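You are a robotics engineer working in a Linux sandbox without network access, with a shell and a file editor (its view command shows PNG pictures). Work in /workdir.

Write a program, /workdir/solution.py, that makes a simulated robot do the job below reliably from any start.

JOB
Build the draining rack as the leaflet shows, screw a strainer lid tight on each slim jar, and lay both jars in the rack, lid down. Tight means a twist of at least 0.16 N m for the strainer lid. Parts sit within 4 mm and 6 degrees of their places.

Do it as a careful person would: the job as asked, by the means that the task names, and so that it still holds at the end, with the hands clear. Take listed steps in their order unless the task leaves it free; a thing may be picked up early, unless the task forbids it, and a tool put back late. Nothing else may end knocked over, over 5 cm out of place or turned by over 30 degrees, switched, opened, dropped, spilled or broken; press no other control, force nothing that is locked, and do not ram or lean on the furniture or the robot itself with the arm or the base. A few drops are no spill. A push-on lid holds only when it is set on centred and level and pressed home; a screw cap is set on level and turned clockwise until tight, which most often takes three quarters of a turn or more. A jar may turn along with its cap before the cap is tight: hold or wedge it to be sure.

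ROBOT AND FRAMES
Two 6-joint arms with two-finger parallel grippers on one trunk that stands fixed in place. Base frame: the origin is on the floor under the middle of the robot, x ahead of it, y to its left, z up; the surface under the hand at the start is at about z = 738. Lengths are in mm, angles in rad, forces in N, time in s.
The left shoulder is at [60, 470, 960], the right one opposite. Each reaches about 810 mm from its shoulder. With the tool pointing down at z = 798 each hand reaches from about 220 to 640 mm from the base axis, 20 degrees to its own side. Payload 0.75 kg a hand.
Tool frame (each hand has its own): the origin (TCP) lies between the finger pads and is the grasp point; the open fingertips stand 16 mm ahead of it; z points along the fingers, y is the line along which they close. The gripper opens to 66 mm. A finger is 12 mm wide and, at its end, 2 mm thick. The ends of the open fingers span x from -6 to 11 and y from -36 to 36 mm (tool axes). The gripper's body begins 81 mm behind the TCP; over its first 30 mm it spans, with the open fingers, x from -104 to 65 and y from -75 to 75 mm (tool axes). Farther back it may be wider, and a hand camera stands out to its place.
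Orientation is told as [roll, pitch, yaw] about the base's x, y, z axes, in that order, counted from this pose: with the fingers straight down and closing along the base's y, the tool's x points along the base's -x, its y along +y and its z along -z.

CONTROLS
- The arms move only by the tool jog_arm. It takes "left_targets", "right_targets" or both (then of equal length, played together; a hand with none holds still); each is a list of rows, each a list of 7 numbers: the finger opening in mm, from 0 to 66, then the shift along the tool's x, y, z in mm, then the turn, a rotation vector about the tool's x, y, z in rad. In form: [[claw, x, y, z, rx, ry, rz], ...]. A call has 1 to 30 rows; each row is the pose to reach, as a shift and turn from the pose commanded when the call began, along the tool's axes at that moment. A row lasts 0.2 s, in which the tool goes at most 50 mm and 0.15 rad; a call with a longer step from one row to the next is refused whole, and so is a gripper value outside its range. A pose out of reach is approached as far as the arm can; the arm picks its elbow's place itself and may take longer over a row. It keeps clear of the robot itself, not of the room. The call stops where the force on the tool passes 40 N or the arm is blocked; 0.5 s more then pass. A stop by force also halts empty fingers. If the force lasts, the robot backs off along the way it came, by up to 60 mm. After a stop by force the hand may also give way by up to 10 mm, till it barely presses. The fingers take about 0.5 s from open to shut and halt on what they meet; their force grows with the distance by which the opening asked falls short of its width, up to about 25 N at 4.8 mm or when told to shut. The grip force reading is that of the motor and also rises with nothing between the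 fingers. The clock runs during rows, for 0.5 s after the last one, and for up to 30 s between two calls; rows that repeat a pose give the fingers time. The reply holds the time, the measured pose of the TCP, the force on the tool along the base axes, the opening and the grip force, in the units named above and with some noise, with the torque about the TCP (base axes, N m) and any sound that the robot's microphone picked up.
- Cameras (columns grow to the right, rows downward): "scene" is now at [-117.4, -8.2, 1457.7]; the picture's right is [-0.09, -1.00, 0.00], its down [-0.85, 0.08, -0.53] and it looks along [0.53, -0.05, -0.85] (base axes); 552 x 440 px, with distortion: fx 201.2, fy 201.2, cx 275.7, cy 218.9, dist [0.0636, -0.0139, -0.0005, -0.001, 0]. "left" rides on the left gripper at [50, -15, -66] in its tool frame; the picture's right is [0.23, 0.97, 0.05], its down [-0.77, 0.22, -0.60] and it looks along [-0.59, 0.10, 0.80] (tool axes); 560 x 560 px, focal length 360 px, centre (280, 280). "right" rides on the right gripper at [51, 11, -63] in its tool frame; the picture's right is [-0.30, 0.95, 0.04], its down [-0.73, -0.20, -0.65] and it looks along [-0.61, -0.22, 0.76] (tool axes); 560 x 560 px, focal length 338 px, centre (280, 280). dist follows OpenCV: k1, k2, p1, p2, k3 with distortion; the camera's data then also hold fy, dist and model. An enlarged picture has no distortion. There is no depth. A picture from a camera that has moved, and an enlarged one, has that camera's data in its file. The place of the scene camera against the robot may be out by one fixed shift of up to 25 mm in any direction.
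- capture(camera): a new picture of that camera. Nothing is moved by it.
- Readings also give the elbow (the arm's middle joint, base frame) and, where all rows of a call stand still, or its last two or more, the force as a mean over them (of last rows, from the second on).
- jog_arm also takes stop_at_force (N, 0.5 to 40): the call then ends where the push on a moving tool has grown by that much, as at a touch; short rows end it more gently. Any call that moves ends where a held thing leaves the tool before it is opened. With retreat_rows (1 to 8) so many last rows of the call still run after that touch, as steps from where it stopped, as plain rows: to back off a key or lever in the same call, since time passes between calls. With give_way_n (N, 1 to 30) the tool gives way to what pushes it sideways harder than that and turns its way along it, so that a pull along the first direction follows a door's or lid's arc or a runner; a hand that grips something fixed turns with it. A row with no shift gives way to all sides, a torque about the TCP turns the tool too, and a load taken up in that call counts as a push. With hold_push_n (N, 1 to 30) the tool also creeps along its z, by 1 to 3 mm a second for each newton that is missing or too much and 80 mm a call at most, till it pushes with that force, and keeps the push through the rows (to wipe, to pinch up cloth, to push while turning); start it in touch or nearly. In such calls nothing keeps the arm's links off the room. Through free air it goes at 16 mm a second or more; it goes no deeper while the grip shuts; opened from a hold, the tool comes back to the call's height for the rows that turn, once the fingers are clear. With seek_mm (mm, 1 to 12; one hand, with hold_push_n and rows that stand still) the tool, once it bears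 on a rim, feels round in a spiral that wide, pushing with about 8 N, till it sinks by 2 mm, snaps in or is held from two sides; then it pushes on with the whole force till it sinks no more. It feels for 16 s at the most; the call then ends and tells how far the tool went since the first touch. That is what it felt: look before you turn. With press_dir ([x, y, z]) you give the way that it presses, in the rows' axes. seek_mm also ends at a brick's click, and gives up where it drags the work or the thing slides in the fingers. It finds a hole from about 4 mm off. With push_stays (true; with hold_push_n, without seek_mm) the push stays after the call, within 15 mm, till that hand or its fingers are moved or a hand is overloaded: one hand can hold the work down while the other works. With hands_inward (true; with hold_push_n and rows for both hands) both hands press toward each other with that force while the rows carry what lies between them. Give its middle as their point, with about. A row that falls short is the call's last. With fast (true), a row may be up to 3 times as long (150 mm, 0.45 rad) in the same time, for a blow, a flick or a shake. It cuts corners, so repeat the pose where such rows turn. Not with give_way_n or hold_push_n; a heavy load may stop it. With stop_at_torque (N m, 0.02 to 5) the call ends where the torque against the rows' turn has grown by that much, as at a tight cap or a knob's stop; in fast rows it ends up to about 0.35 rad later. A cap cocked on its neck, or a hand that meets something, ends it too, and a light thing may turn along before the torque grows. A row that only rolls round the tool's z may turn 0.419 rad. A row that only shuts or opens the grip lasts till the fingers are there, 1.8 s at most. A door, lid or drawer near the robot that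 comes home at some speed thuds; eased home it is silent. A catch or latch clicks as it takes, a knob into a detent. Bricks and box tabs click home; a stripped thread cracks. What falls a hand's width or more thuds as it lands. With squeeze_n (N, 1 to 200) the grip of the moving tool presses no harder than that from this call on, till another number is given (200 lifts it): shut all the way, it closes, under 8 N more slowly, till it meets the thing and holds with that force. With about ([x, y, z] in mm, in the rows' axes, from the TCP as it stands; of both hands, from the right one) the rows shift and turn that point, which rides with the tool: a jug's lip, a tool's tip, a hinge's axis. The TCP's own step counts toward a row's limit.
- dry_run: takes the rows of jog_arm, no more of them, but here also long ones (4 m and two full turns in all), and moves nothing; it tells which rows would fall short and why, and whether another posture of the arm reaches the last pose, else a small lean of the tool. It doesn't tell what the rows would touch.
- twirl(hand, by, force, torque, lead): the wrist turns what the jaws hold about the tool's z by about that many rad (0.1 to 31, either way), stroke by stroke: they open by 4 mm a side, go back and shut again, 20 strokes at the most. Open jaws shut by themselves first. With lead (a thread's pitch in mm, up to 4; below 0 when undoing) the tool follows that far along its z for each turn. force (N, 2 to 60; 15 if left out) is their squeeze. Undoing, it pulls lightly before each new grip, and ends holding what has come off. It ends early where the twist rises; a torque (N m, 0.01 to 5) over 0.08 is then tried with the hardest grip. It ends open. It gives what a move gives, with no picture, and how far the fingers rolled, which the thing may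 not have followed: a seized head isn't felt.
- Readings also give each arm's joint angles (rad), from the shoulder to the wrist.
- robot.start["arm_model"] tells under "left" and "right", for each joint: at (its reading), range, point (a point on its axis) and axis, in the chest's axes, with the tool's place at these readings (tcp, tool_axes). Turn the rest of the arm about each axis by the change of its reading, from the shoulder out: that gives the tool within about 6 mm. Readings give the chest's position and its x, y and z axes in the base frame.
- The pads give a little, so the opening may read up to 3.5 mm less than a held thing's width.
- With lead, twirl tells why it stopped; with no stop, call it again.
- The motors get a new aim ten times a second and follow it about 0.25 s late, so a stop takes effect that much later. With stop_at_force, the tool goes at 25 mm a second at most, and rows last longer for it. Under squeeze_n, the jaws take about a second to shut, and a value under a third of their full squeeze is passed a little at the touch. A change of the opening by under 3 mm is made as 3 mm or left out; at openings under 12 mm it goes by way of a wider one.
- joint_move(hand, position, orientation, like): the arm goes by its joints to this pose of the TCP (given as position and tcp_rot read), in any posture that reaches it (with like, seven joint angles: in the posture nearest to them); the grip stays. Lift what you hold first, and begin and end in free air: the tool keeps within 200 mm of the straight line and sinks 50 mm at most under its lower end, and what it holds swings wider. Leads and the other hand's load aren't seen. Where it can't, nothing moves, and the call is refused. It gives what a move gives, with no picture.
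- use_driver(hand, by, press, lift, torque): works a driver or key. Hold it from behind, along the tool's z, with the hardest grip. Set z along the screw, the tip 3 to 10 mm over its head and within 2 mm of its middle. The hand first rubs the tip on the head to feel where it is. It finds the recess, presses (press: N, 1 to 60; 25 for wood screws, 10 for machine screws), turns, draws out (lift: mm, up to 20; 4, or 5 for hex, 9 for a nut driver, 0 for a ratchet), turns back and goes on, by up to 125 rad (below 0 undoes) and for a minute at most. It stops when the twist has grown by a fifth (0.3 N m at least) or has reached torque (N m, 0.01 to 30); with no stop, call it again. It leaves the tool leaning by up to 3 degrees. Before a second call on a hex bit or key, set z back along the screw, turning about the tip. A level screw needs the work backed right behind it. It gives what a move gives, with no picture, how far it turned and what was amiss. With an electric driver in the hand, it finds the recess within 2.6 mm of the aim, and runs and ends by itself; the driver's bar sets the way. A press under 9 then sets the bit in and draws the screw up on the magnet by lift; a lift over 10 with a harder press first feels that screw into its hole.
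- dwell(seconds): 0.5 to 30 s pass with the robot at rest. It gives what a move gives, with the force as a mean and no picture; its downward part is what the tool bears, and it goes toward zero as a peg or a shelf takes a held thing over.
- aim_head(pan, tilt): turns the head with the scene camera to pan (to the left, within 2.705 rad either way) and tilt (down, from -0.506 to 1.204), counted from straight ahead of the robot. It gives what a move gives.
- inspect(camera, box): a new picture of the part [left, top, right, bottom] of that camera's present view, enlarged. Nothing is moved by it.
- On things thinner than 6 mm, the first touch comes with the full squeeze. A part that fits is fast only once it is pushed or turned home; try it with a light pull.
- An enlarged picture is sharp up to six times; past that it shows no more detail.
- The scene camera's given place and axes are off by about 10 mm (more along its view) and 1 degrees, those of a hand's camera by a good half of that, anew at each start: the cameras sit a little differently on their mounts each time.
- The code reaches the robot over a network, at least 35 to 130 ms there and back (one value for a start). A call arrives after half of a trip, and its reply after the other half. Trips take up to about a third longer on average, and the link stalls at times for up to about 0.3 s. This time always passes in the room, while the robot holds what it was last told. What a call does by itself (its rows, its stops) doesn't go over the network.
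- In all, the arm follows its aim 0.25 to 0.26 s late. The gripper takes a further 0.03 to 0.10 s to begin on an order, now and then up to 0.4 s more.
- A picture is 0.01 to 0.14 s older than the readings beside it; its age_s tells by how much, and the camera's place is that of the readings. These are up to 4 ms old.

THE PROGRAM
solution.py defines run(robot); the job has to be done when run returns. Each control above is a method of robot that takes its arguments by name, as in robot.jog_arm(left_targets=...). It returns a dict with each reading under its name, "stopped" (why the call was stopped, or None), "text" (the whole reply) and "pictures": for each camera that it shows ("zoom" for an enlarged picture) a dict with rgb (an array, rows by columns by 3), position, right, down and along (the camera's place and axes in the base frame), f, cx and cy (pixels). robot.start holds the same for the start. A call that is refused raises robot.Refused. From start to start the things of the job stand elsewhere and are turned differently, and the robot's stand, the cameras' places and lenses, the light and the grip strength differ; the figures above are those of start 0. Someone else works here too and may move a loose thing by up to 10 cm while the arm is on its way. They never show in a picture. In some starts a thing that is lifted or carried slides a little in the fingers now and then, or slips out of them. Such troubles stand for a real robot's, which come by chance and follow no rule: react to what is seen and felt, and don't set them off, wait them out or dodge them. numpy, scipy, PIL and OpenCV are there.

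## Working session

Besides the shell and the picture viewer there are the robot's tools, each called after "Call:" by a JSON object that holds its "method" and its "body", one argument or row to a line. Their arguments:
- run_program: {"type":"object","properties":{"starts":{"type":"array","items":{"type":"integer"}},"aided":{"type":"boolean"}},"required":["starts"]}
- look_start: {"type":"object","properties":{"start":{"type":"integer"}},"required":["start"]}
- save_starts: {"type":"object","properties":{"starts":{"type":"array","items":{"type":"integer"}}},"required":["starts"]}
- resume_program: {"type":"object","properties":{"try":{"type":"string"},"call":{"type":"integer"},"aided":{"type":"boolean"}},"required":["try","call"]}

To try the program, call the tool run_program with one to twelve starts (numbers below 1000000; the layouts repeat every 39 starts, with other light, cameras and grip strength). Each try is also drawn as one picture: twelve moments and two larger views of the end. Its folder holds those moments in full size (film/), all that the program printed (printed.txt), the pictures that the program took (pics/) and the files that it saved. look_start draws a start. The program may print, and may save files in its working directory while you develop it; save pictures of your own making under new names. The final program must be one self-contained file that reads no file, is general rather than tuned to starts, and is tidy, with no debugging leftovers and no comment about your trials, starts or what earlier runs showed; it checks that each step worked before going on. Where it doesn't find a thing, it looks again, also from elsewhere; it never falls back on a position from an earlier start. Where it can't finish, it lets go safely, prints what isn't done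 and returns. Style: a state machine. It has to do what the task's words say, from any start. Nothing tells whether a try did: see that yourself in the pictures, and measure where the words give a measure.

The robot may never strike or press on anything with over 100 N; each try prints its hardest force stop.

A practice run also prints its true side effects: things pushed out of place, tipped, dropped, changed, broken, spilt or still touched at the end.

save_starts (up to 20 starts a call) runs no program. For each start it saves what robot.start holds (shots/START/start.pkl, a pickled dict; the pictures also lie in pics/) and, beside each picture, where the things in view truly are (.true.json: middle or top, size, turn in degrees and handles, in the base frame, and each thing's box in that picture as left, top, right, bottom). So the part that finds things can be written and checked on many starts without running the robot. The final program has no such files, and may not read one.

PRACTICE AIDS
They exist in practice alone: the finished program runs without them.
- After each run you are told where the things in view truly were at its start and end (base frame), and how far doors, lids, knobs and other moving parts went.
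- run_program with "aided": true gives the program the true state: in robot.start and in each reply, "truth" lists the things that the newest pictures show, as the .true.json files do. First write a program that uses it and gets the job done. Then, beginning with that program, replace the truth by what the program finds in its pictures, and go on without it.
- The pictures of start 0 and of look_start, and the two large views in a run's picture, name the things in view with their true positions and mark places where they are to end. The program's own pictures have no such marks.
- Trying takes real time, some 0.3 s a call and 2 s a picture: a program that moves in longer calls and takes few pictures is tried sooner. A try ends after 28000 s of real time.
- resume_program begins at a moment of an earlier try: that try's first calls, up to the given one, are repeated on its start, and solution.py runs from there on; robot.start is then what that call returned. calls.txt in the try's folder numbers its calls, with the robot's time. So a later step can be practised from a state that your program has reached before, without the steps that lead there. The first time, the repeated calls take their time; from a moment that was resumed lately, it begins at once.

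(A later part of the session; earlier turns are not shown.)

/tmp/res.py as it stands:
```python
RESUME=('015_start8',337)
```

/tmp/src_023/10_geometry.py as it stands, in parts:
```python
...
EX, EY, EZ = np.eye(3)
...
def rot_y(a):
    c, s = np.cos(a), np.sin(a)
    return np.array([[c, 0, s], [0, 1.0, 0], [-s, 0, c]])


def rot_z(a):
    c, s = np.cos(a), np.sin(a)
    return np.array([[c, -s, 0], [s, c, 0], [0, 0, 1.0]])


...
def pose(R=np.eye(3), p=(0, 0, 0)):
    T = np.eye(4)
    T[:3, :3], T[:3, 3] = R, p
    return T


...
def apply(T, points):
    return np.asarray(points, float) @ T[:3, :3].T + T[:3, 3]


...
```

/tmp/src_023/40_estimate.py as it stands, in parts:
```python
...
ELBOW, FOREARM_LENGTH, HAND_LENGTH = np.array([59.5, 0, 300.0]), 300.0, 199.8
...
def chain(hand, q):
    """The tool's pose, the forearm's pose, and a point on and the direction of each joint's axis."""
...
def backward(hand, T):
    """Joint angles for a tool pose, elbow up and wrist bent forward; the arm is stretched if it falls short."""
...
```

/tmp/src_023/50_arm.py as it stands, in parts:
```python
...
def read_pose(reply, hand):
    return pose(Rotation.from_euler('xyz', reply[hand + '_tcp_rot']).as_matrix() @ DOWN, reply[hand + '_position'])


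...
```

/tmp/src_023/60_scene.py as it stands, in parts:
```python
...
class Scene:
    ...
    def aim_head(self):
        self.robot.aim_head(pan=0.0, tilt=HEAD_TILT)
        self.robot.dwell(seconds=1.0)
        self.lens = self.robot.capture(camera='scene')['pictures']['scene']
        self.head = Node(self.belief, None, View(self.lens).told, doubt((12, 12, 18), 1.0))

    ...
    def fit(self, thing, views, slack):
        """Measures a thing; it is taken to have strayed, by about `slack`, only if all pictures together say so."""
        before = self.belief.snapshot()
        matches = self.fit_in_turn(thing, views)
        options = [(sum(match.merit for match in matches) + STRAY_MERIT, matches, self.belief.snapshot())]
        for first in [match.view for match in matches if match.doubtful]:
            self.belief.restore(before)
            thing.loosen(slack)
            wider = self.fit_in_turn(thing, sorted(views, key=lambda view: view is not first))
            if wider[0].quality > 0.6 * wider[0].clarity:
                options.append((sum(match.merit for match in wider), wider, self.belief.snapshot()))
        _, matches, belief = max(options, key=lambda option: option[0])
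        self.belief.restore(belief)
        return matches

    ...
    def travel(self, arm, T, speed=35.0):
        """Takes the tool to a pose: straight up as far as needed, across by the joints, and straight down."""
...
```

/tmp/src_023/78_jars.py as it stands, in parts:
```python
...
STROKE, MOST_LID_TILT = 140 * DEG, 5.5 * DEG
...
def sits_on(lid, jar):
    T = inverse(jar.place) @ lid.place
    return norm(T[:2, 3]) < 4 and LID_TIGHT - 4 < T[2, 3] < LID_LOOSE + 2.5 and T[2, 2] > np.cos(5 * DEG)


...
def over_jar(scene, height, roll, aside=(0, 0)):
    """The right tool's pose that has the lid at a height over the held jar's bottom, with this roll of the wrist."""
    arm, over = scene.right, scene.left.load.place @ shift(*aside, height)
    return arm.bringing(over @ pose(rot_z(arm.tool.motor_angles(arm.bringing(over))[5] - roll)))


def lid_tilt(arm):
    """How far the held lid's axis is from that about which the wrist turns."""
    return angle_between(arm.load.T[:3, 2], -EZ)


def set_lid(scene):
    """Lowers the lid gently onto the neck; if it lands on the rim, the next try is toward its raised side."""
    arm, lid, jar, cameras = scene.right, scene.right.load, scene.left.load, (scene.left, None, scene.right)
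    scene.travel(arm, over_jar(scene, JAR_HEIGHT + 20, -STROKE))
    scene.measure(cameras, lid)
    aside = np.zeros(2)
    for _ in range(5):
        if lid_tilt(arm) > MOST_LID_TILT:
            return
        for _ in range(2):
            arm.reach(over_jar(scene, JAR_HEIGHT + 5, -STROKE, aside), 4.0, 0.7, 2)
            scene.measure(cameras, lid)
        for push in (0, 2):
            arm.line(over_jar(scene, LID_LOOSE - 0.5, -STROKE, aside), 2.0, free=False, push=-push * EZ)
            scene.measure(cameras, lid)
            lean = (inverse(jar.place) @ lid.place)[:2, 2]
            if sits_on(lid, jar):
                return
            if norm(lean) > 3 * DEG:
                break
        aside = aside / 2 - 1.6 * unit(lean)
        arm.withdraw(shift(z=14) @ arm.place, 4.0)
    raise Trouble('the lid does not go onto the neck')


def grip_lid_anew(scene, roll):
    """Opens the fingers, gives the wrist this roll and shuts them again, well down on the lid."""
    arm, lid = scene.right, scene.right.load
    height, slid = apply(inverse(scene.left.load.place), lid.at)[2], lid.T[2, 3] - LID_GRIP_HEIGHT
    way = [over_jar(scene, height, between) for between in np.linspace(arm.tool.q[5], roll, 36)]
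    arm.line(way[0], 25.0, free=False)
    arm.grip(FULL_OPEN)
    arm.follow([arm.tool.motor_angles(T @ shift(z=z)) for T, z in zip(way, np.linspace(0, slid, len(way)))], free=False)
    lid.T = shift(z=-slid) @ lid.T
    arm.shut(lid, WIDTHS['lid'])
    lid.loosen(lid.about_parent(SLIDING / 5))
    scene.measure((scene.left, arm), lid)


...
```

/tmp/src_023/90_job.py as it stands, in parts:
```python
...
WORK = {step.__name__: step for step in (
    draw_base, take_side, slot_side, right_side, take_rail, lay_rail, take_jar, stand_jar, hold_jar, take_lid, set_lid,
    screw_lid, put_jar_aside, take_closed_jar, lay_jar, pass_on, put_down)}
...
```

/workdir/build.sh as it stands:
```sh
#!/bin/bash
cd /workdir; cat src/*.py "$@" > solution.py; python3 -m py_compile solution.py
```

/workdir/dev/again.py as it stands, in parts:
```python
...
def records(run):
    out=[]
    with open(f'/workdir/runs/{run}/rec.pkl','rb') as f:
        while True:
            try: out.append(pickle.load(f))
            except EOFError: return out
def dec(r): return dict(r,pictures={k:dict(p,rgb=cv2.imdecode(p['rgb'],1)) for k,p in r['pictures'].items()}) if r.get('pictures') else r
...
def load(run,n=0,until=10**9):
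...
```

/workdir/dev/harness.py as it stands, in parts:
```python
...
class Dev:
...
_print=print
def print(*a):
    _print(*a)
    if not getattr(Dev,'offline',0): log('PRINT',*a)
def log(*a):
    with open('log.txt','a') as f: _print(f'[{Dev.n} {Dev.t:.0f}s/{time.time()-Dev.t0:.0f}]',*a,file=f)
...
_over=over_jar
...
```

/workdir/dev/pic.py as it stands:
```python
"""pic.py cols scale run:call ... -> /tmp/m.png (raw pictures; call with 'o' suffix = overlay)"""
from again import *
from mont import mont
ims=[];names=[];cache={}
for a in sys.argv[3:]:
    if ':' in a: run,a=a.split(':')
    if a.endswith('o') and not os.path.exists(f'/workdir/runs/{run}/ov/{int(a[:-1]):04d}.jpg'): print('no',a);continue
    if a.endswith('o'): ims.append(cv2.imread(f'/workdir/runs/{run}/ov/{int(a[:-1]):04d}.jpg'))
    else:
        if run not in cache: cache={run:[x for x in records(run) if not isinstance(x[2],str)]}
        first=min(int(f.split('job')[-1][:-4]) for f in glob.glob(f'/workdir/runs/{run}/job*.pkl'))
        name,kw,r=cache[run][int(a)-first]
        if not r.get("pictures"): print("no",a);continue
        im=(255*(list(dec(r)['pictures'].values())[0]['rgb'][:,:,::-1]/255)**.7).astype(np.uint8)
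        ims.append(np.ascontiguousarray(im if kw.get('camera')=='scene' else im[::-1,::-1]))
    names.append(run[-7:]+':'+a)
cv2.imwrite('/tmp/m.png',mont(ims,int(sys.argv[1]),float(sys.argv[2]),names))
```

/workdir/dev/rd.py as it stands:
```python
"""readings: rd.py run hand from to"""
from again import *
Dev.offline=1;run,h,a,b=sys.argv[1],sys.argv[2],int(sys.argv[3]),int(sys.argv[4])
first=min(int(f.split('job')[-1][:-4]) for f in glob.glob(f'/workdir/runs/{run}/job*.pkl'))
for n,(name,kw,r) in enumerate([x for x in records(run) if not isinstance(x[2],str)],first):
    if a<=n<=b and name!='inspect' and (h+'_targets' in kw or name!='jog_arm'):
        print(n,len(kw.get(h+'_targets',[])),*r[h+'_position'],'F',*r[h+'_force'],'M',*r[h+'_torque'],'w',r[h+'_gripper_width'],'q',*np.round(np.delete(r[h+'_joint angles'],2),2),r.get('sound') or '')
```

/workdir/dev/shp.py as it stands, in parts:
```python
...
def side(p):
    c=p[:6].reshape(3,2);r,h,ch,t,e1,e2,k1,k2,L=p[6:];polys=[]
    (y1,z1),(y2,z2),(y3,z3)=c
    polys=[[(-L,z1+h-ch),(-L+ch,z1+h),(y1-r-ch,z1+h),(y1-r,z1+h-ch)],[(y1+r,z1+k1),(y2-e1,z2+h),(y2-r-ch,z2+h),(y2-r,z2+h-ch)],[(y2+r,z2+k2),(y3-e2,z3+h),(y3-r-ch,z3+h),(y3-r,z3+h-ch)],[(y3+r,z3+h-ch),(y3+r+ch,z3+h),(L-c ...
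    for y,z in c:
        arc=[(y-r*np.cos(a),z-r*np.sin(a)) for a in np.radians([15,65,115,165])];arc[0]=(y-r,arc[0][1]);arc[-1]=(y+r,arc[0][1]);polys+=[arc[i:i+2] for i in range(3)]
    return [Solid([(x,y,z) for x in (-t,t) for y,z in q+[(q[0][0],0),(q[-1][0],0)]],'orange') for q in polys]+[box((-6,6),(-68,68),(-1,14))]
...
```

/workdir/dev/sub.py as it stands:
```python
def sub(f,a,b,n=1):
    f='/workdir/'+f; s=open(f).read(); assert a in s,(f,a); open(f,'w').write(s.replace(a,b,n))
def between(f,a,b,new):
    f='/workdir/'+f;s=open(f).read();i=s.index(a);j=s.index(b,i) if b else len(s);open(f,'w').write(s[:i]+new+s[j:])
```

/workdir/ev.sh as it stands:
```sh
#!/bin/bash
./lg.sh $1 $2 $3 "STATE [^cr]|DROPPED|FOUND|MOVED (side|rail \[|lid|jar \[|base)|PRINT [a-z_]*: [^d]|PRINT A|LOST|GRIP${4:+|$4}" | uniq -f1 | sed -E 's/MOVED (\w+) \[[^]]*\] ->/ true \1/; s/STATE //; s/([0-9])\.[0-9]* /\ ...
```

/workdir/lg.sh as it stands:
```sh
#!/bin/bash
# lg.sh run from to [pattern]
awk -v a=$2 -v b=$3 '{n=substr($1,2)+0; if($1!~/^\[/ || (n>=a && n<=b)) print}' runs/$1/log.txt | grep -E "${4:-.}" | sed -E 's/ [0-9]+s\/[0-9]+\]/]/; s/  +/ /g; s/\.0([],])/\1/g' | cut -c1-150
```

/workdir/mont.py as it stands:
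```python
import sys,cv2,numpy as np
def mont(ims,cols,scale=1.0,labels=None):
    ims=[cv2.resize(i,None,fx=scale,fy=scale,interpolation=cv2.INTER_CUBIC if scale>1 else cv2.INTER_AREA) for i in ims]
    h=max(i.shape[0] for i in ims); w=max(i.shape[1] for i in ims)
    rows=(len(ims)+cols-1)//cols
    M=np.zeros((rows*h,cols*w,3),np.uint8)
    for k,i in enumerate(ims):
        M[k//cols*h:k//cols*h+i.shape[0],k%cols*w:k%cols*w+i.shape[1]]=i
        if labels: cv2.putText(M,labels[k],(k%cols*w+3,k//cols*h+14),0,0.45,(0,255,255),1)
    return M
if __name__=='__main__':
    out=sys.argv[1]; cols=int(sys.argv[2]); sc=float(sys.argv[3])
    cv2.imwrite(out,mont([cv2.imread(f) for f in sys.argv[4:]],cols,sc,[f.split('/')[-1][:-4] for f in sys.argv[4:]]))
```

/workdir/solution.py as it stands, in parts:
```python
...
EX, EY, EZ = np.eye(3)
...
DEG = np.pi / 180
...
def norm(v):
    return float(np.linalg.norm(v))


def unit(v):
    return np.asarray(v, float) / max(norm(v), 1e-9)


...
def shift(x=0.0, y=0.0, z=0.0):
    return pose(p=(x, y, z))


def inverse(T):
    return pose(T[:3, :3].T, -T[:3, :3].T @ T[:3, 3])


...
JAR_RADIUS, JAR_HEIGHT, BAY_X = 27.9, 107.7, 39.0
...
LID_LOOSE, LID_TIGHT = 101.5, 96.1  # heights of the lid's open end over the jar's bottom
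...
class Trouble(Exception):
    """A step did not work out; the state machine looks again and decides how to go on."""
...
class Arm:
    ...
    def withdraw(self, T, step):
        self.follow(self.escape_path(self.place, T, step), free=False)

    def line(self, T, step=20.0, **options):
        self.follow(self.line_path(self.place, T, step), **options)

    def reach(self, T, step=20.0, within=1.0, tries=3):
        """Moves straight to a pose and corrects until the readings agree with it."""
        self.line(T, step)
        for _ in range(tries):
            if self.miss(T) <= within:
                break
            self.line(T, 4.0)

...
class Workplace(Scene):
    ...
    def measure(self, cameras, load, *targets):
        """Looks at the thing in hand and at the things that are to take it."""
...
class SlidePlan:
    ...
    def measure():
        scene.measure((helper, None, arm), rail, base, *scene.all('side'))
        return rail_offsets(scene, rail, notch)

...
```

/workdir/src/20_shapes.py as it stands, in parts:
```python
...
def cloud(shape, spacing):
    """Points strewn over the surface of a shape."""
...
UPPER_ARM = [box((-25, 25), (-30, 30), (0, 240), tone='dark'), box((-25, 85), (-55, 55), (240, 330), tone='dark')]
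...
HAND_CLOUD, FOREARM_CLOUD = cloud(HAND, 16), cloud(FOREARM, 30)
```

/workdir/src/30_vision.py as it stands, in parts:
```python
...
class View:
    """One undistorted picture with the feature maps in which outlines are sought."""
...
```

```bash
cd /workdir && for r in runs/020_* runs/024_*; do awk '/STATE/{if(s=="set_lid")printf "%d ",substr($1,2)-n; s=$NF; n=substr($1,2)}' $r/log.txt; done; echo; for st in slot_side lay_rail screw_lid lay_jar draw_base; do echo -n "$st: "; for r in runs/024_*; do awk -v st=$st '/STATE/{if(s==st)printf "%d ",substr($1,2)-n; s=$NF; n=substr($1,2)}' $r/log.txt; echo -n "| "; done; echo; done
./py - <<'E'
from sub import sub, between
between('src/78_jars.py',"def set_lid","def grip_lid_anew",'''def set_lid(scene):
    """Lowers the lid gently onto the neck; if it lands on the rim, it is slid to the middle or tried anew toward its raised side."""
    arm, lid, jar, cameras = scene.right, scene.right.load, scene.left.load, (scene.left, None, scene.right)
    scene.travel(arm, over_jar(scene, JAR_HEIGHT + 20, -STROKE))
    scene.measure(cameras, lid)
    aim = np.zeros(2)
    for _ in range(5):
        if lid_tilt(arm) > MOST_LID_TILT:
            return
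        for _ in range(2):
            arm.reach(over_jar(scene, JAR_HEIGHT + 5, -STROKE, aim), 4.0, 0.7, 2)
            scene.measure(cameras, lid)
        aside = aim
        for push in (0, 0, 1, 2):
            arm.line(over_jar(scene, LID_LOOSE - 0.5, -STROKE, aside), 2.0, free=False, push=-push * EZ)
            scene.measure(cameras, lid)
            lean, offset = (inverse(jar.place) @ lid.place)[:2, 2:].T
            if sits_on(lid, jar):
                return
            if norm(lean) > 3 * DEG:
                break
            aside = aside + 1.5 * (aim - offset)
        aim = aim / 2 - 1.6 * unit(lean if norm(lean) > 2 * DEG else offset)
        arm.withdraw(shift(z=14) @ arm.place, 4.0)
    raise Trouble('the lid does not go onto the neck')


''')
sub('src/60_scene.py',"if wider[0].quality > 0.6 * wider[0].clarity:","if wider[0].quality > 0.6 * wider[0].clarity and not wider[0].hidden:")
E
cat res.sh; echo "STOP='screw_lid'" > /tmp/stop.py; ./res.sh 024_start45 536 /tmp/stop.py; tail -3 solution.py
```

```text
13 15 15 15 15 15 15 14 13 55 84 13 13 15 15 13 24 15 13 15 14 21 21 19 17 19 21 21 19 19 20 21 19 19 108 16 21 18 21 21 19 20 19 19 20 
slot_side: 33 33 | 37 33 | 33 33 | 33 33 | 33 33 | 33 37 | 33 33 | 33 33 | 33 33 | 33 37 | 37 33 | 33 33 | 
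lay_rail: 25 27 27 | 25 27 26 | 23 25 24 | 27 25 24 | 27 25 26 | 24 24 23 | 27 25 27 | 27 24 23 | 26 24 27 | 26 27 25 | 27 25 27 | 25 26 23 | 
screw_lid: 40 42 | 41 44 | 39 42 | 41 43 | 43 39 | 42 42 | 41 41 | 42 42 | 40 41 | 42 | 44 42 | 41 42 | 
lay_jar: 24 23 | 24 23 | 24 23 | 24 23 | 24 23 | 24 23 | 24 23 | 24 23 | 24 23 | | 24 23 | 24 22 | 
draw_base: 36 34 | 28 34 | 32 | 31 29 | 38 29 | 35 24 33 | 46 | 33 | 44 26 20 | 29 26 25 | 33 32 | 43 22 | 
#!/bin/bash
# res.sh run call [extra files]
echo "RESUME=('$1',$2)" > /tmp/res.py; shift; shift; /workdir/build.sh dev/harness.py /tmp/res.py "$@"
    return r
RESUME=('024_start45',536)
STOP='screw_lid'
```

Call:
{"method": "resume_program", "body": {
  "try": "024_start45",
  "call": 536,
  "aided": true
}}

```text
start 45: the program ran to its end; ended at 772 s after 21 calls; force stops 0; side effects: dr jar0 is still touched; dr lid1 is still touched; picture: runs/025_start45/film.png
truly, at the start (base frame, mm): rack base middle [548.0, -11.0, 745.0], turned 9.0 degrees; rack rail middle [472.0, 274.0, 757.0], turned 157.0 degrees; rack rail middle [550.0, 273.0, 762.0], turned 0.0 degrees; rack rail middle [612.0, 286.0, 757.0], turned 178.0 degrees; rack side middle [586.0, -342.0, 794.0], turned 102.0 degrees; slim jar middle [612.0, -182.0, 797.0], turned -18.0 degrees; rack side middle [606.0, -365.0, 794.0], turned 111.0 degrees; slim jar middle [592.0, -259.0, 797.0], turned -173.0 degrees; strainer lid middle [507.0, -179.0, 751.0], turned 16.0 degrees; strainer lid middle [515.0, -276.0, 751.0], turned 102.0 degrees; jar board middle [572.0, -274.0, 746.0], turned -78.0 degrees; rail board middle [550.0, 273.0, 749.0], turned -90.0 degrees
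truly, at the end (base frame, mm): rack base middle [297.0, -53.0, 745.0], turned 92.0 degrees; rack rail middle [280.0, -53.0, 798.0], turned -178.0 degrees; rack rail middle [332.0, -52.0, 781.0], turned 2.0 degrees; rack rail middle [245.0, -55.0, 833.0], turned 2.0 degrees; rack side middle [289.0, 37.0, 792.0], turned 92.0 degrees; slim jar middle [449.0, -72.0, 789.0], turned -18.0 degrees; rack side middle [294.0, -143.0, 792.0], turned 92.0 degrees; slim jar middle [374.0, -229.0, 789.0], turned -154.0 degrees; strainer lid middle [374.0, -229.0, 839.0], turned 80.0 degrees; strainer lid middle [449.0, -73.0, 844.0], turned -98.0 degrees; jar board middle [572.0, -274.0, 746.0], turned -78.0 degrees; rail board middle [557.0, 272.0, 749.0], turned -91.0 degrees; rack leaflet middle [853.0, 35.0, 867.0], turned -93.0 degrees
```

```bash
cd /workdir && cat > /tmp/stop.py <<'E'
STOP='screw_lid'
_o2=over_jar
class O: off=np.zeros(2)
def over_jar(scene,h,roll,aside=(0,0)):
    T=inverse(scene.left.load.place)@scene.right.load.place
    if h<105: log('LID',T[:3,3],T[:2,2]/DEG,aside)
    return _over(scene,h,roll,aside+O.off)
def many(scene):
    for k in range(8):
        O.off=(rot_z(k*np.pi/4)@EX*2.5)[:2];n=Dev.n
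        try: set_lid(scene)
        except Trouble as e: print(e)
        print(k,Dev.n-n,sits_on(scene.right.load,scene.left.load))
        if k<7: scene.right.withdraw(shift(z=25)@scene.right.place,4.0);scene.measure((scene.left,None,scene.right),scene.right.load)
WORK['set_lid']=many
E
./res.sh 024_start45 536 /tmp/stop.py
```

```text
(no output)
```

Call:
{"method": "resume_program", "body": {
  "try": "024_start45",
  "call": 536,
  "aided": true
}}

```text
start 45: the program ran to its end; ended at 1285 s after 616 calls; force stops 0; side effects: dr jar0 is still touched; dr lid1 is still touched; picture: runs/026_start45/film.png
truly, at the start (base frame, mm): rack base middle [548.0, -11.0, 745.0], turned 9.0 degrees; rack rail middle [472.0, 274.0, 757.0], turned 157.0 degrees; rack rail middle [550.0, 273.0, 762.0], turned 0.0 degrees; rack rail middle [612.0, 286.0, 757.0], turned 178.0 degrees; rack side middle [586.0, -342.0, 794.0], turned 102.0 degrees; slim jar middle [612.0, -182.0, 797.0], turned -18.0 degrees; rack side middle [606.0, -365.0, 794.0], turned 111.0 degrees; slim jar middle [592.0, -259.0, 797.0], turned -173.0 degrees; strainer lid middle [507.0, -179.0, 751.0], turned 16.0 degrees; strainer lid middle [515.0, -276.0, 751.0], turned 102.0 degrees; jar board middle [572.0, -274.0, 746.0], turned -78.0 degrees; rail board middle [550.0, 273.0, 749.0], turned -90.0 degrees
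truly, at the end (base frame, mm): rack base middle [297.0, -53.0, 745.0], turned 92.0 degrees; rack rail middle [280.0, -53.0, 798.0], turned -178.0 degrees; rack rail middle [332.0, -52.0, 781.0], turned 2.0 degrees; rack rail middle [245.0, -55.0, 833.0], turned 2.0 degrees; rack side middle [289.0, 37.0, 792.0], turned 92.0 degrees; slim jar middle [448.0, -75.0, 789.0], turned -19.0 degrees; rack side middle [294.0, -143.0, 792.0], turned 92.0 degrees; slim jar middle [374.0, -229.0, 789.0], turned -154.0 degrees; strainer lid middle [374.0, -229.0, 839.0], turned 80.0 degrees; strainer lid middle [448.0, -75.0, 844.0], turned 113.0 degrees; jar board middle [572.0, -274.0, 746.0], turned -78.0 degrees; rail board middle [557.0, 272.0, 749.0], turned -91.0 degrees; rack leaflet middle [853.0, 35.0, 867.0], turned -93.0 degrees
0 38 True
1 30 True
2 28 True
3 28 True
4 24 True
5 22 True
6 30 True
7 19 False
0 21 False
1 4 False
2 4 False
3 4 False
4 4 False
5 4 False
6 4 False
7 4 False
0 25 True
1 26 True
2 27 True
3 32 True
4 32 True
5 20 True
6 20 True
7 35 True
```

```bash
cd /workdir && ./lg.sh 026_start45 536 2000 'LID|PRINT' | head -70
```

```text
[553] LID [ 1.45 -0.02 110.97] [ 0.06 -0.33] [0. 0.]
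[557] SLID lid [ 0.9 0.4 0.3 1.8 -4.2 0. ]
[570] LID [ -0.2 0.46 111.39] [-0.02 -0.21] [-1.6 0.1]
[574] PRINT 0 38 True
[592] LID [ 2.31 3.01 113.04] [-0.44 -0.33] [0. 0.]
[596] LID [ 2.68 3.86 109.58] [-0.42 -0.82] [-4.02 -5.79]
[600] LID [ 0.25 0.22 106.44] [ 0.01 -0.95] [-4.39 -6.13]
[604] LID [ -0.18 0.3 105.34] [-0.37 -0.9 ] [-4.12 -6.57]
[608] PRINT 1 30 True
[628] LID [ 0.32 3.7 111.58] [-0.17 -0.33] [0. 0.]
[632] LID [ 1.18 4.83 109.38] [-0.72 -0.82] [-1.77 -7.24]
[636] LID [ -0.28 0.14 105.88] [-0.34 -0.96] [-1.35 -7.44]
[640] PRINT 2 28 True
[660] LID [ -1.08 3.16 113.81] [-0.14 -0.53] [0. 0.]
[664] LID [ -0.07 4.23 109.67] [-1.01 -0.87] [ 0.1 -6.35]
[668] LID [ -0.4 0.12 105.95] [-0.88 -0.94] [ 0.71 -6.52]
[672] PRINT 3 28 True
[692] LID [ -3.15 0.43 112.14] [-0.23 -0.42] [0. 0.]
[696] LID [ -2.24 1.62 109.3 ] [-1.28 -0.96] [ 3.35 -2.43]
[700] PRINT 4 24 True
[718] LID [ -1.35 -0.46 112.87] [-0.12 -0.36] [0. 0.]
[722] LID [ -0.04 0.87 104.1 ] [-0.27 -0.76] [ 0.06 -1.3 ]
[726] PRINT 5 22 True
[744] LID [ 0.39 -1.7 112.11] [-0.06 -0.34] [0. 0.]
[748] LID [ -0.05 0.85 104.49] [ 0.24 -0.99] [ 0.08 -1.27]
[752] LID [ -0.2 0.38 104.45] [ 0.37 -1.01] [ 0.37 -1.83]
[756] LID [ -0.24 0.23 104.3 ] [ 0.8 -1.04] [ 0.74 -2.18]
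[760] PRINT 6 30 True
[778] LID [ 1.85 -1.13 112.72] [ 0.16 -0.3 ] [0. 0.]
[782] SLID lid [ 0.6 0.1 0.3 1.1 -4.3 0. ]
[783] PRINT 7 19 False
[823] LID [ 2.02 0.97 112.31] [-0.13 -0.36] [0. 0.]
[827] SLID lid [ 0.1 -1. -0. -7.8 -1.2 -0. ]
[828] PRINT 0 21 False
[836] PRINT 1 4 False
[844] PRINT 2 4 False
[852] PRINT 3 4 False
[860] PRINT 4 4 False
[868] PRINT 5 4 False
[876] PRINT 6 4 False
[884] PRINT 7 4 False
[924] LID [ 2.57 0.47 113.96] [-0.05 -0.25] [0. 0.]
[928] LID [ 3.08 1.76 108.32] [ 0.32 -0.55] [-4.62 -2.64]
[932] PRINT 0 25 True
[950] LID [ 1.78 2.88 112.81] [ 0.14 -0.21] [0. 0.]
[954] LID [ 2.69 4.03 109.41] [-0.78 -0.72] [-4.04 -6.05]
[958] LID [ -0.52 0.6 106.84] [-0.33 -1.08] [-3.26 -6.95]
[962] PRINT 1 26 True
[981] LID [ -0.68 3.31 112.07] [ 0.03 -0.2 ] [0. 0.]
[985] LID [ 0.03 5.31 109.46] [-0.58 -0.83] [-0.05 -7.96]
[989] LID [ -0.43 0.34 105.03] [-0.14 -0.98] [ 0.6 -8.47]
[993] PRINT 2 27 True
[1013] LID [ -2.6 2.69 112.63] [ 0.06 -0.24] [0. 0.]
[1017] LID [ -0.63 3.81 109.37] [-0.71 -0.99] [ 0.95 -5.72]
[1021] LID [ -0.5 3.61 109.81] [-0.57 -1.23] [ 1.7 -11.14]
[1025] LID [ -0.28 -0.12 105.66] [ 0.2 -1.19] [ 2.12 -10.97]
[1029] PRINT 3 32 True
[1049] LID [ -3.19 1.04 111.3 ] [ 0.05 -0.32] [0. 0.]
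[1053] LID [ -1.99 2.72 109.77] [-1.07 -0.99] [ 2.99 -4.08]
[1057] LID [ -1.75 2.75 110.02] [-0.69 -1.17] [ 5.61 -8.21]
[1061] LID [ -1.45 2.53 109.74] [-0.64 -1.31] [ 7.79 -12.01]
[1065] PRINT 4 32 True
[1085] LID [ -1.07 0.08 115.54] [-0.04 -0.42] [0. 0.]
[1089] PRINT 5 20 True
[1109] LID [ -0.94 -2.06 110.41] [ 0.1 -0.39] [0. 0.]
[1113] PRINT 6 20 True
[1131] LID [ 1.66 -1.68 112.88] [ 0.35 -0.13] [0. 0.]
[1135] SLID lid [-0.5 0.2 0.4 1.1 3.9 0. ]
[1148] LID [ -1.54 -0.24 110.12] [-0.32 -0.36] [-1.44 0.7 ]
[1152] PRINT 7 35 True
```

```bash
cd /workdir && ./ev.sh 023_start6 330 1200 | head -70; echo; ./ev.sh 023_start9 330 1000 | grep -B3 -A1 "take_rail:" | head -50
```

```text
[340] slot_side
[375] PRINT slot_side: the side does not find its slot
[381] slot_side
[422] GRIP right side [ 290 -147 57] [ 0 22 64]
[445] GRIP right side [ 291 -148 57] [ 0 22 64]
[464]  true side [292, -144, 799] 88 0
[468] take_rail
[469] GRIP left rail [549 272 26] [-3 0 1]
[487] lay_rail
[489] DROPPED rail [486 102 86] 0.0
[491] LOST rail [486 101 829 ]
[495]  true rail [522, 167, 771] 53 78
[497] search
[510] FOUND rail [520 166 28] tilt -12 ev 777 sh 0.81
[510] take_rail
[510] GRIP left rail [520 166 29] [3 0 1]
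[528] lay_rail
[557] GRIP right side [298 37 57] [ 0 22 64]
[579]  true side [298, 36, 799] 88 1
[583] take_rail
[584] GRIP left rail [471 273 22] [-3 0 1]
[600] lay_rail
[602] DROPPED rail [292 -49 96] 0.0
[604] LOST rail [291 -49 839]
[608]  true rail [366, -4, 762] -26 93
[610] search
[623] FOUND rail [366 -4 17] tilt 4 ev 517 sh 0.78
[623] take_rail
[624] GRIP left rail [365 -5 19] [-3 0 1]
[633]  true rail [336, -54, 788] 178 90
[638] PRINT take_rail: the fingers did not close on the rail
[645] take_rail
[645] GRIP left rail [367 -5 20] [-3 0 1]
[651]  true side [299, 34, 800] 88 2
[651]  true side [293, -146, 799] 88 2
[651]  true rail [338, -54, 790] 177 89
[655]  true side [299, 36, 799] 88 0
[655]  true rail [338, -51, 788] 178 90
[655]  true side [293, -142, 799] 88 3
[660] PRINT take_rail: the fingers did not close on the rail
[665]  true side [293, -145, 799] 88 0
[667] take_rail
[667] GRIP left rail [367 -5 20] [-3 -0 1]
[677]  true side [293, -141, 799] 88 4
[682] PRINT take_rail: the fingers did not close on the rail
[687]  true side [291, -139, 799] 90 3
[687]  true rail [364, -1, 762] -23 93
[687]  true base [298, -52, 752] 90 0
[687]  true rail [333, -48, 788] 0 90
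[687]  true side [293, 38, 799] 89 0
[691] take_rail
[691] GRIP left rail [332 -49 46] [3 0 1]
[709] lay_rail
[728]  true side [292, -141, 799] 90 1
[738] take_rail
[739] GRIP left rail [363 -1 19] [ 3 -0 1]
[749]  true side [291, -143, 799] 90 0
[749]  true rail [332, -50, 788] 180 90
[754] PRINT take_rail: the fingers did not close on the rail
[761] take_rail
[761] GRIP left rail [363 -2 20] [ 3 -0 1]
[770]  true side [291, -140, 799] 90 3
[775] PRINT take_rail: the fingers did not close on the rail
[780]  true side [291, -142, 799] 90 0
[782] take_rail
[782] GRIP left rail [362 -2 19] [-3 -0 1]
[789]  true base [302, -52, 752] 88 0
[789]  true side [294, -140, 799] 88 3
[789]  true rail [369, -3, 762] -23 93
[789]  true rail [347, -50, 791] 173 88

[525] take_rail
[525] GRIP left rail [497 259 56] [-3 0 1]
[528] LOST rail [496 259 792]
[528] PRINT take_rail: the rail is not where it was
[535] search
[540] take_rail
[540] GRIP left rail [497 259 55] [-3 0 1]
[543] LOST rail [497 259 792]
[543] PRINT take_rail: the rail is not where it was
[550] search
[555] take_rail
[555] GRIP left rail [498 260 54] [-3 0 1]
[558] LOST rail [498 259 791]
[558] PRINT take_rail: the rail is not where it was
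[565] search
[570] take_rail
[570] GRIP left rail [499 260 53] [-3 0 1]
[573] LOST rail [499 260 790]
[573] PRINT take_rail: the rail is not where it was
[580] search
[585] take_rail
[585] GRIP left rail [499 260 52] [-3 0 1]
[588] LOST rail [500 260 789]
[588] PRINT take_rail: the rail is not where it was
[595] search
[600] take_rail
[600] GRIP left rail [501 261 51] [-3 0 1]
[610] LOST rail [503 261 785]
[610] PRINT take_rail: the rail is not where it was
[617] search
```

```bash
cd /workdir && grep -h "STOPPED" runs/02*/log.txt | grep -v "left the tool" | cut -c1-200 | head; ./py dev/rd.py 023_start8 right 643 660; ls runs/023_start8/film | head -20; grep -n "^653" runs/023_start8/calls.txt | cut -c1-200
```

```text
[795 1243s/1745] STOPPED stopped in row 4 (left hand): the arm was blocked; the commanded pose is now the measured one
[809 1270s/1777] STOPPED stopped in row 19 (right hand): the force on the tool passed its limit at 40 N (the readings are from after the stop); the commanded pose is now the measured one
[820 1290s/1801] STOPPED stopped in row 8 (right hand): the force on the tool passed its limit at 42 N (the readings are from after the stop); the commanded pose is now the measured one
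[827 1298s/1811] STOPPED stopped in row 10 (right hand): the force on the tool passed its limit at 45 N (the readings are from after the stop); the commanded pose is now the measured one
[834 1306s/1821] STOPPED stopped in row 11 (right hand): the force on the tool passed its limit at 44 N (the readings are from after the stop); the commanded pose is now the measured one
[841 1315s/1830] STOPPED stopped in row 11 (right hand): the force on the tool passed its limit at 45 N (the readings are from after the stop); the commanded pose is now the measured one
[848 1324s/1840] STOPPED stopped in row 10 (right hand): the force on the tool passed its limit at 44 N (the readings are from after the stop); the commanded pose is now the measured one
[855 1332s/1850] STOPPED stopped in row 10 (right hand): the force on the tool passed its limit at 45 N (the readings are from after the stop); the commanded pose is now the measured one
[862 1340s/1861] STOPPED stopped in row 11 (right hand): the force on the tool passed its limit at 44 N (the readings are from after the stop); the commanded pose is now the measured one
[872 1353s/1875] STOPPED stopped in row 11 (right hand): the force on the tool passed its limit at 46 N (the readings are from after the stop); the commanded pose is now the measured one
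651 14 334.6 -527.2 1020.8 F -4.3 0.6 -5.1 M -0.11 -0.18 -0.05 w 56.3 q -0.22 -0.24 1.96 0.03 1.43 -1.44 
653 27 192.8 -359.0 1025.7 F -2.0 -2.7 -4.0 M -0.15 0.09 0.0 w 56.3 q 0.98 -0.61 2.25 -0.24 1.56 1.58 
654 0 192.6 -358.3 1025.5 F 0.7 0.9 -1.3 M 0.02 -0.01 0.02 w 56.3 q 0.98 -0.6 2.25 -0.24 1.56 1.58 
655 3 192.6 -358.3 1025.5 F 0.5 0.4 -1.3 M 0.05 -0.01 0.01 w 56.3 q 0.98 -0.6 2.25 -0.24 1.56 1.58 
656 0 192.6 -358.3 1025.5 F -0.2 0.7 -2.2 M 0.02 0.0 0.01 w 56.3 q 0.98 -0.6 2.25 -0.24 1.56 1.58 
657 0 192.6 -358.3 1025.5 F -0.1 0.8 -1.4 M 0.02 0.0 0.02 w 56.3 q 0.98 -0.6 2.25 -0.24 1.56 1.58 
00_0s.png
01_35s.png
02_86s.png
03_134s.png
04_191s.png
05_278s.png
06_378s.png
07_556s.png
08_799s.png
09_995s.png
10_1189s.png
11_1380s.png
653:653 1086.7 s jog_arm
```

```bash
cd /workdir && grep -c "STOPPED" runs/02*/log.txt | grep -v ":0"; grep "STOPPED" runs/02*/log.txt | grep -v "left the tool" | awk -F: '!s[$1]++' | cut -c1-220; ./lg.sh 023_start8 651 655 'STOPPED|TEXT|PRINT'; ./py dev/pic.py 2 0.8 023_start8:652 650; python - <<'E'
import cv2
a=cv2.imread('/workdir/runs/023_start8/film/10_1189s.png');b=cv2.imread('/tmp/m.png');print(a.shape,b.shape)
cv2.imwrite('/tmp/m.png',a)
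E
```

```text
runs/020_start2/log.txt:1
runs/020_start3/log.txt:10
runs/020_start6/log.txt:2
runs/021_start2/log.txt:1
runs/021_start5/log.txt:1
runs/022_start0/log.txt:1
runs/023_start0/log.txt:1
runs/023_start11/log.txt:2
runs/023_start6/log.txt:1
runs/023_start8/log.txt:2
runs/024_start48/log.txt:1
runs/020_start3/log.txt:[795 1243s/1745] STOPPED stopped in row 4 (left hand): the arm was blocked; the commanded pose is now the measured one
runs/020_start6/log.txt:[671 1015s/1529] STOPPED stopped in row 7 (left hand): the force on the tool passed its limit at 43 N (the readings are from after the stop); the commanded pose is now the measured one
runs/023_start8/log.txt:[653 1087s/1519] STOPPED stopped in row 25 (right hand): the arm was blocked (upper arm on something outside); the commanded pose is now the measured one
[653] STOPPED stopped in row 25 (right hand): the arm was blocked (upper arm on something outside); the commanded pose is now the measured one
[653] TEXT the right upper arm leant on something, up to 42 N
[653] TEXT hardest press of base, trunk or arm so far: 42 N
[653] TEXT stops so far: 1
[653] PRINT search: stopped in row 25 (right hand): the arm was blocked (upper arm on something outside); the commanded pose is now the measured one
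[654] TEXT hardest press of base, trunk or arm so far: 42 N
[654] TEXT stops so far: 1
[655] TEXT hardest press of base, trunk or arm so far: 42 N
[655] TEXT stops so far: 1
no 650
(400, 640, 3) (448, 896, 3)
```

View /tmp/m.png

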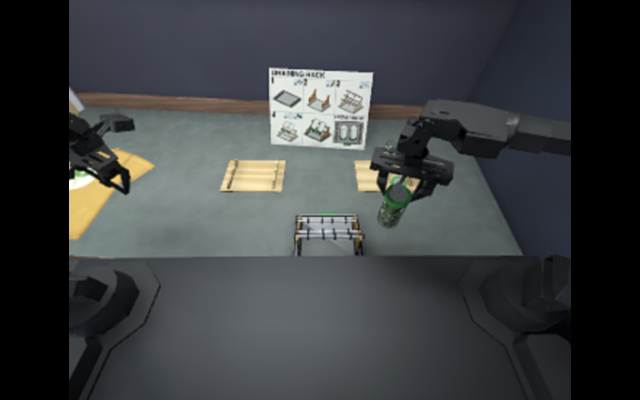

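```bash
cd /workdir && cat > dev/t_wall.py <<'E'
from again import *
from mont import mont
ims=[]
for s in range(39,51):
    with open(f'/workdir/runs/024_start{s}/rec.pkl','rb') as f: rec=[pickle.load(f) for _ in range(14)]
    tz=[t for t in rec[0][2]['truth'] if t['name']=='rack base'][0]['foot_top_z'][0]
    p=dec([r for n,k,r in rec if n=='capture'][0])['pictures']['scene'];v=View(p)
    xx,yy=np.meshgrid(np.arange(1000,100,-5.),np.arange(1000,-1000,-5.),indexing='ij')
    P=apply(inverse(v.told),np.stack([xx,yy,0*xx+tz],-1));u=P[...,:2]/P[...,2:];r2=(u**2).sum(-1,keepdims=True);u=u*(1+p['dist'][0]*r2+p['dist'][1]*r2**2)
    im=cv2.remap(p['rgb'][:,:,::-1],(u*v.f+v.centre).astype(np.float32),None,1);im=(255*(im/255)**.6).astype(np.uint8)
    for y in(-500,-600,-700,500,600,700): cv2.line(im,((1000-y)//5,60),((1000-y)//5,120),(0,0,255))
    ims.append(im)
cv2.imwrite('/tmp/m.png',mont(ims,3,1,[str(i) for i in range(12)]))
E
./py dev/t_wall.py
```

```text
(no output)
```

View /tmp/m.png

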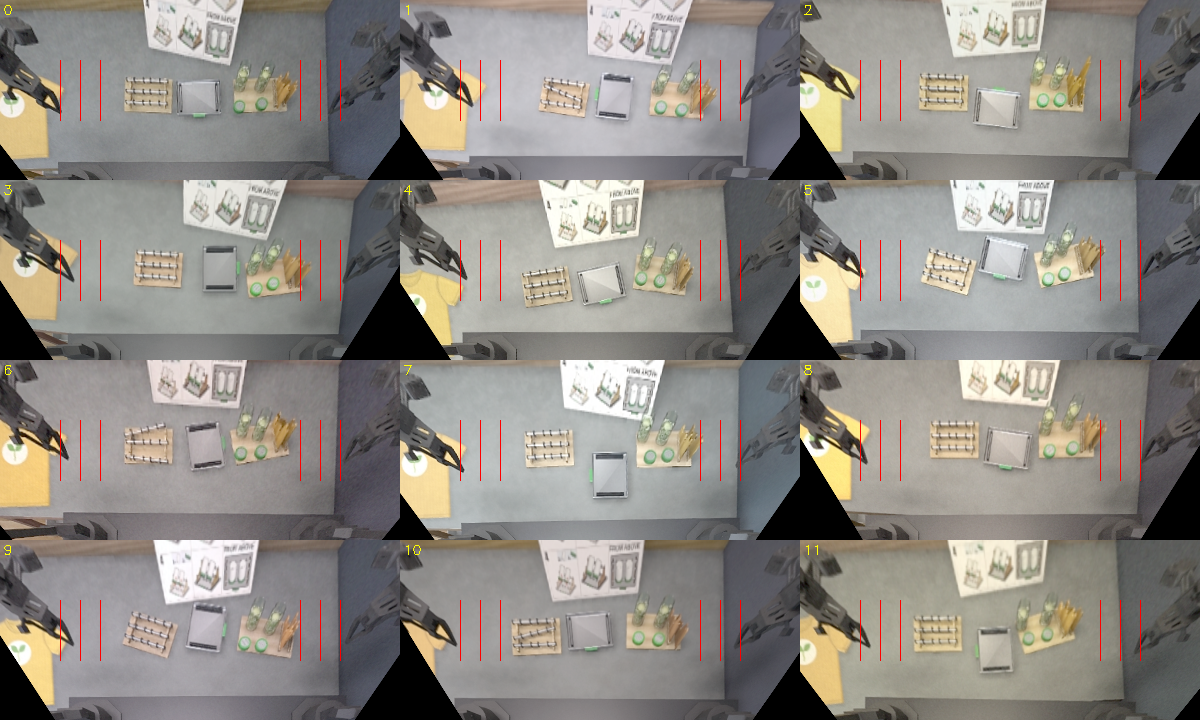

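```bash
cd /workdir && cat > dev/t_ext.py <<'E'
from again import *
from again import _print
UP=cloud(UPPER_ARM,40)
for run in sys.argv[1:]:
    run=os.path.basename(run);out=[]
    for n,(name,kw,r) in enumerate([x for x in records(run) if not isinstance(x[2],str)]):
        if 'right_targets' in kw:
            T=read_pose(r,'right');q=backward('right',T);fore=chain('right',q)[1]
            out.append((apply(T,HAND_CLOUD)[:,1].min(),apply(fore@pose(rot_y(-q[2]))@shift(*-ELBOW),UP)[:,1].min(),q[1]*100,n))
    out=np.array(out);_print(run,[(int(out[:,j].min()),int(out[out[:,j].argmin(),3])) for j in range(3)])
E
./py dev/t_ext.py runs/024_* runs/023_start{8,10,11,0}
cat > solution.py <<'E'
def run(robot):
    for pan,tilt in((-1.2,.5),(-2.0,.5)):
        robot.aim_head(pan=pan,tilt=tilt);robot.dwell(seconds=1.5);robot.capture(camera='scene')
E
```

```text
024_start39 [(-595, 47), (-547, 382), (-41, 4)]
024_start40 [(-624, 47), (-546, 380), (-41, 51)]
024_start41 [(-571, 47), (-547, 290), (-41, 51)]
024_start42 [(-603, 47), (-545, 331), (-41, 38)]
024_start43 [(-563, 47), (-554, 328), (-40, 4)]
024_start44 [(-564, 47), (-553, 361), (-42, 38)]
024_start45 [(-552, 794), (-545, 311), (-41, 51)]
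024_start46 [(-583, 47), (-548, 300), (-42, 568)]
024_start47 [(-574, 47), (-603, 518), (-42, 294)]
024_start48 [(-603, 603), (-570, 601), (-42, 333)]
024_start49 [(-555, 277), (-533, 342), (-40, 51)]
024_start50 [(-553, 266), (-543, 324), (-42, 38)]
023_start8 [(-643, 734), (-673, 653), (-60, 653)]
023_start10 [(-554, 283), (-542, 535), (-41, 51)]
023_start11 [(-553, 331), (-548, 573), (-43, 331)]
023_start0 [(-586, 47), (-550, 508), (-41, 451)]
```

Call:
{"method": "run_program", "body": {
  "starts": [8,11],
  "aided": true
}}

```text
start 8: the program ran to its end; ended at 8 s after 6 calls; force stops 0; side effects: none; picture: runs/027_start8/film.png
truly, at the start (base frame, mm): rack base middle [517.0, -23.0, 742.0], turned -99.0 degrees; rack rail middle [517.0, 237.0, 759.0], turned -1.0 degrees; rack rail middle [572.0, 236.0, 759.0], turned -1.0 degrees; rack rail middle [627.0, 236.0, 759.0], turned -1.0 degrees; rack side middle [577.0, -389.0, 792.0], turned 94.0 degrees; slim jar middle [606.0, -200.0, 794.0], turned -138.0 degrees; rack side middle [571.0, -421.0, 792.0], turned 91.0 degrees; slim jar middle [629.0, -307.0, 794.0], turned 150.0 degrees; strainer lid middle [506.0, -221.0, 748.0], turned 78.0 degrees; strainer lid middle [518.0, -331.0, 748.0], turned 152.0 degrees; jar board middle [570.0, -306.0, 743.0], turned -89.0 degrees
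truly, at the end (base frame, mm): rack base middle [517.0, -23.0, 742.0], turned -99.0 degrees; rack rail middle [517.0, 237.0, 759.0], turned -1.0 degrees; rack rail middle [572.0, 236.0, 759.0], turned -1.0 degrees; rack rail middle [627.0, 236.0, 759.0], turned -1.0 degrees; rack side middle [577.0, -389.0, 792.0], turned 94.0 degrees; slim jar middle [606.0, -200.0, 794.0], turned -138.0 degrees; rack side middle [571.0, -421.0, 792.0], turned 91.0 degrees; slim jar middle [629.0, -307.0, 794.0], turned 150.0 degrees; strainer lid middle [506.0, -221.0, 748.0], turned 78.0 degrees; strainer lid middle [518.0, -331.0, 748.0], turned 152.0 degrees; jar board middle [570.0, -306.0, 743.0], turned -89.0 degrees

start 11: the program ran to its end; ended at 8 s after 6 calls; force stops 0; side effects: none; picture: runs/027_start11/film.png
truly, at the start (base frame, mm): rack base middle [450.0, 41.0, 755.0], turned -176.0 degrees; rack rail middle [478.0, 320.0, 772.0], turned 2.0 degrees; rack rail middle [533.0, 322.0, 772.0], turned 2.0 degrees; rack rail middle [587.0, 324.0, 772.0], turned 2.0 degrees; rack side middle [591.0, -292.0, 805.0], turned 111.0 degrees; slim jar middle [573.0, -92.0, 807.0], turned 177.0 degrees; rack side middle [599.0, -323.0, 805.0], turned 108.0 degrees; slim jar middle [601.0, -210.0, 807.0], turned 25.0 degrees; strainer lid middle [508.0, -129.0, 761.0], turned -107.0 degrees; strainer lid middle [530.0, -221.0, 761.0], turned -89.0 degrees; jar board middle [563.0, -214.0, 756.0], turned -72.0 degrees; rail board middle [532.0, 322.0, 759.0], turned -88.0 degrees
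truly, at the end (base frame, mm): rack base middle [450.0, 41.0, 755.0], turned -176.0 degrees; rack rail middle [478.0, 320.0, 772.0], turned 2.0 degrees; rack rail middle [587.0, 324.0, 772.0], turned 2.0 degrees; rack side middle [591.0, -292.0, 805.0], turned 111.0 degrees; slim jar middle [573.0, -92.0, 807.0], turned 177.0 degrees; rack side middle [599.0, -323.0, 805.0], turned 108.0 degrees; slim jar middle [601.0, -210.0, 807.0], turned 25.0 degrees; strainer lid middle [508.0, -129.0, 761.0], turned -107.0 degrees; strainer lid middle [530.0, -221.0, 761.0], turned -89.0 degrees; jar board middle [563.0, -214.0, 756.0], turned -72.0 degrees; rail board middle [532.0, 322.0, 759.0], turned -88.0 degrees
```

```bash
cd /workdir && ./py - <<'E'
import glob,cv2,numpy as np
from mont import mont
fs=sorted(glob.glob('runs/027_*/pics/*scene.png'));print(fs)
fs=[f for f in fs if '000_' not in f]
cv2.imwrite('/tmp/m.png',mont([(255*(cv2.imread(f)/255)**.6).astype(np.uint8) for f in fs],2,1,fs))
E
```

```text
['runs/027_start11/pics/000_scene.png', 'runs/027_start11/pics/003_scene.png', 'runs/027_start11/pics/006_scene.png', 'runs/027_start8/pics/000_scene.png', 'runs/027_start8/pics/003_scene.png', 'runs/027_start8/pics/006_scene.png']
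```

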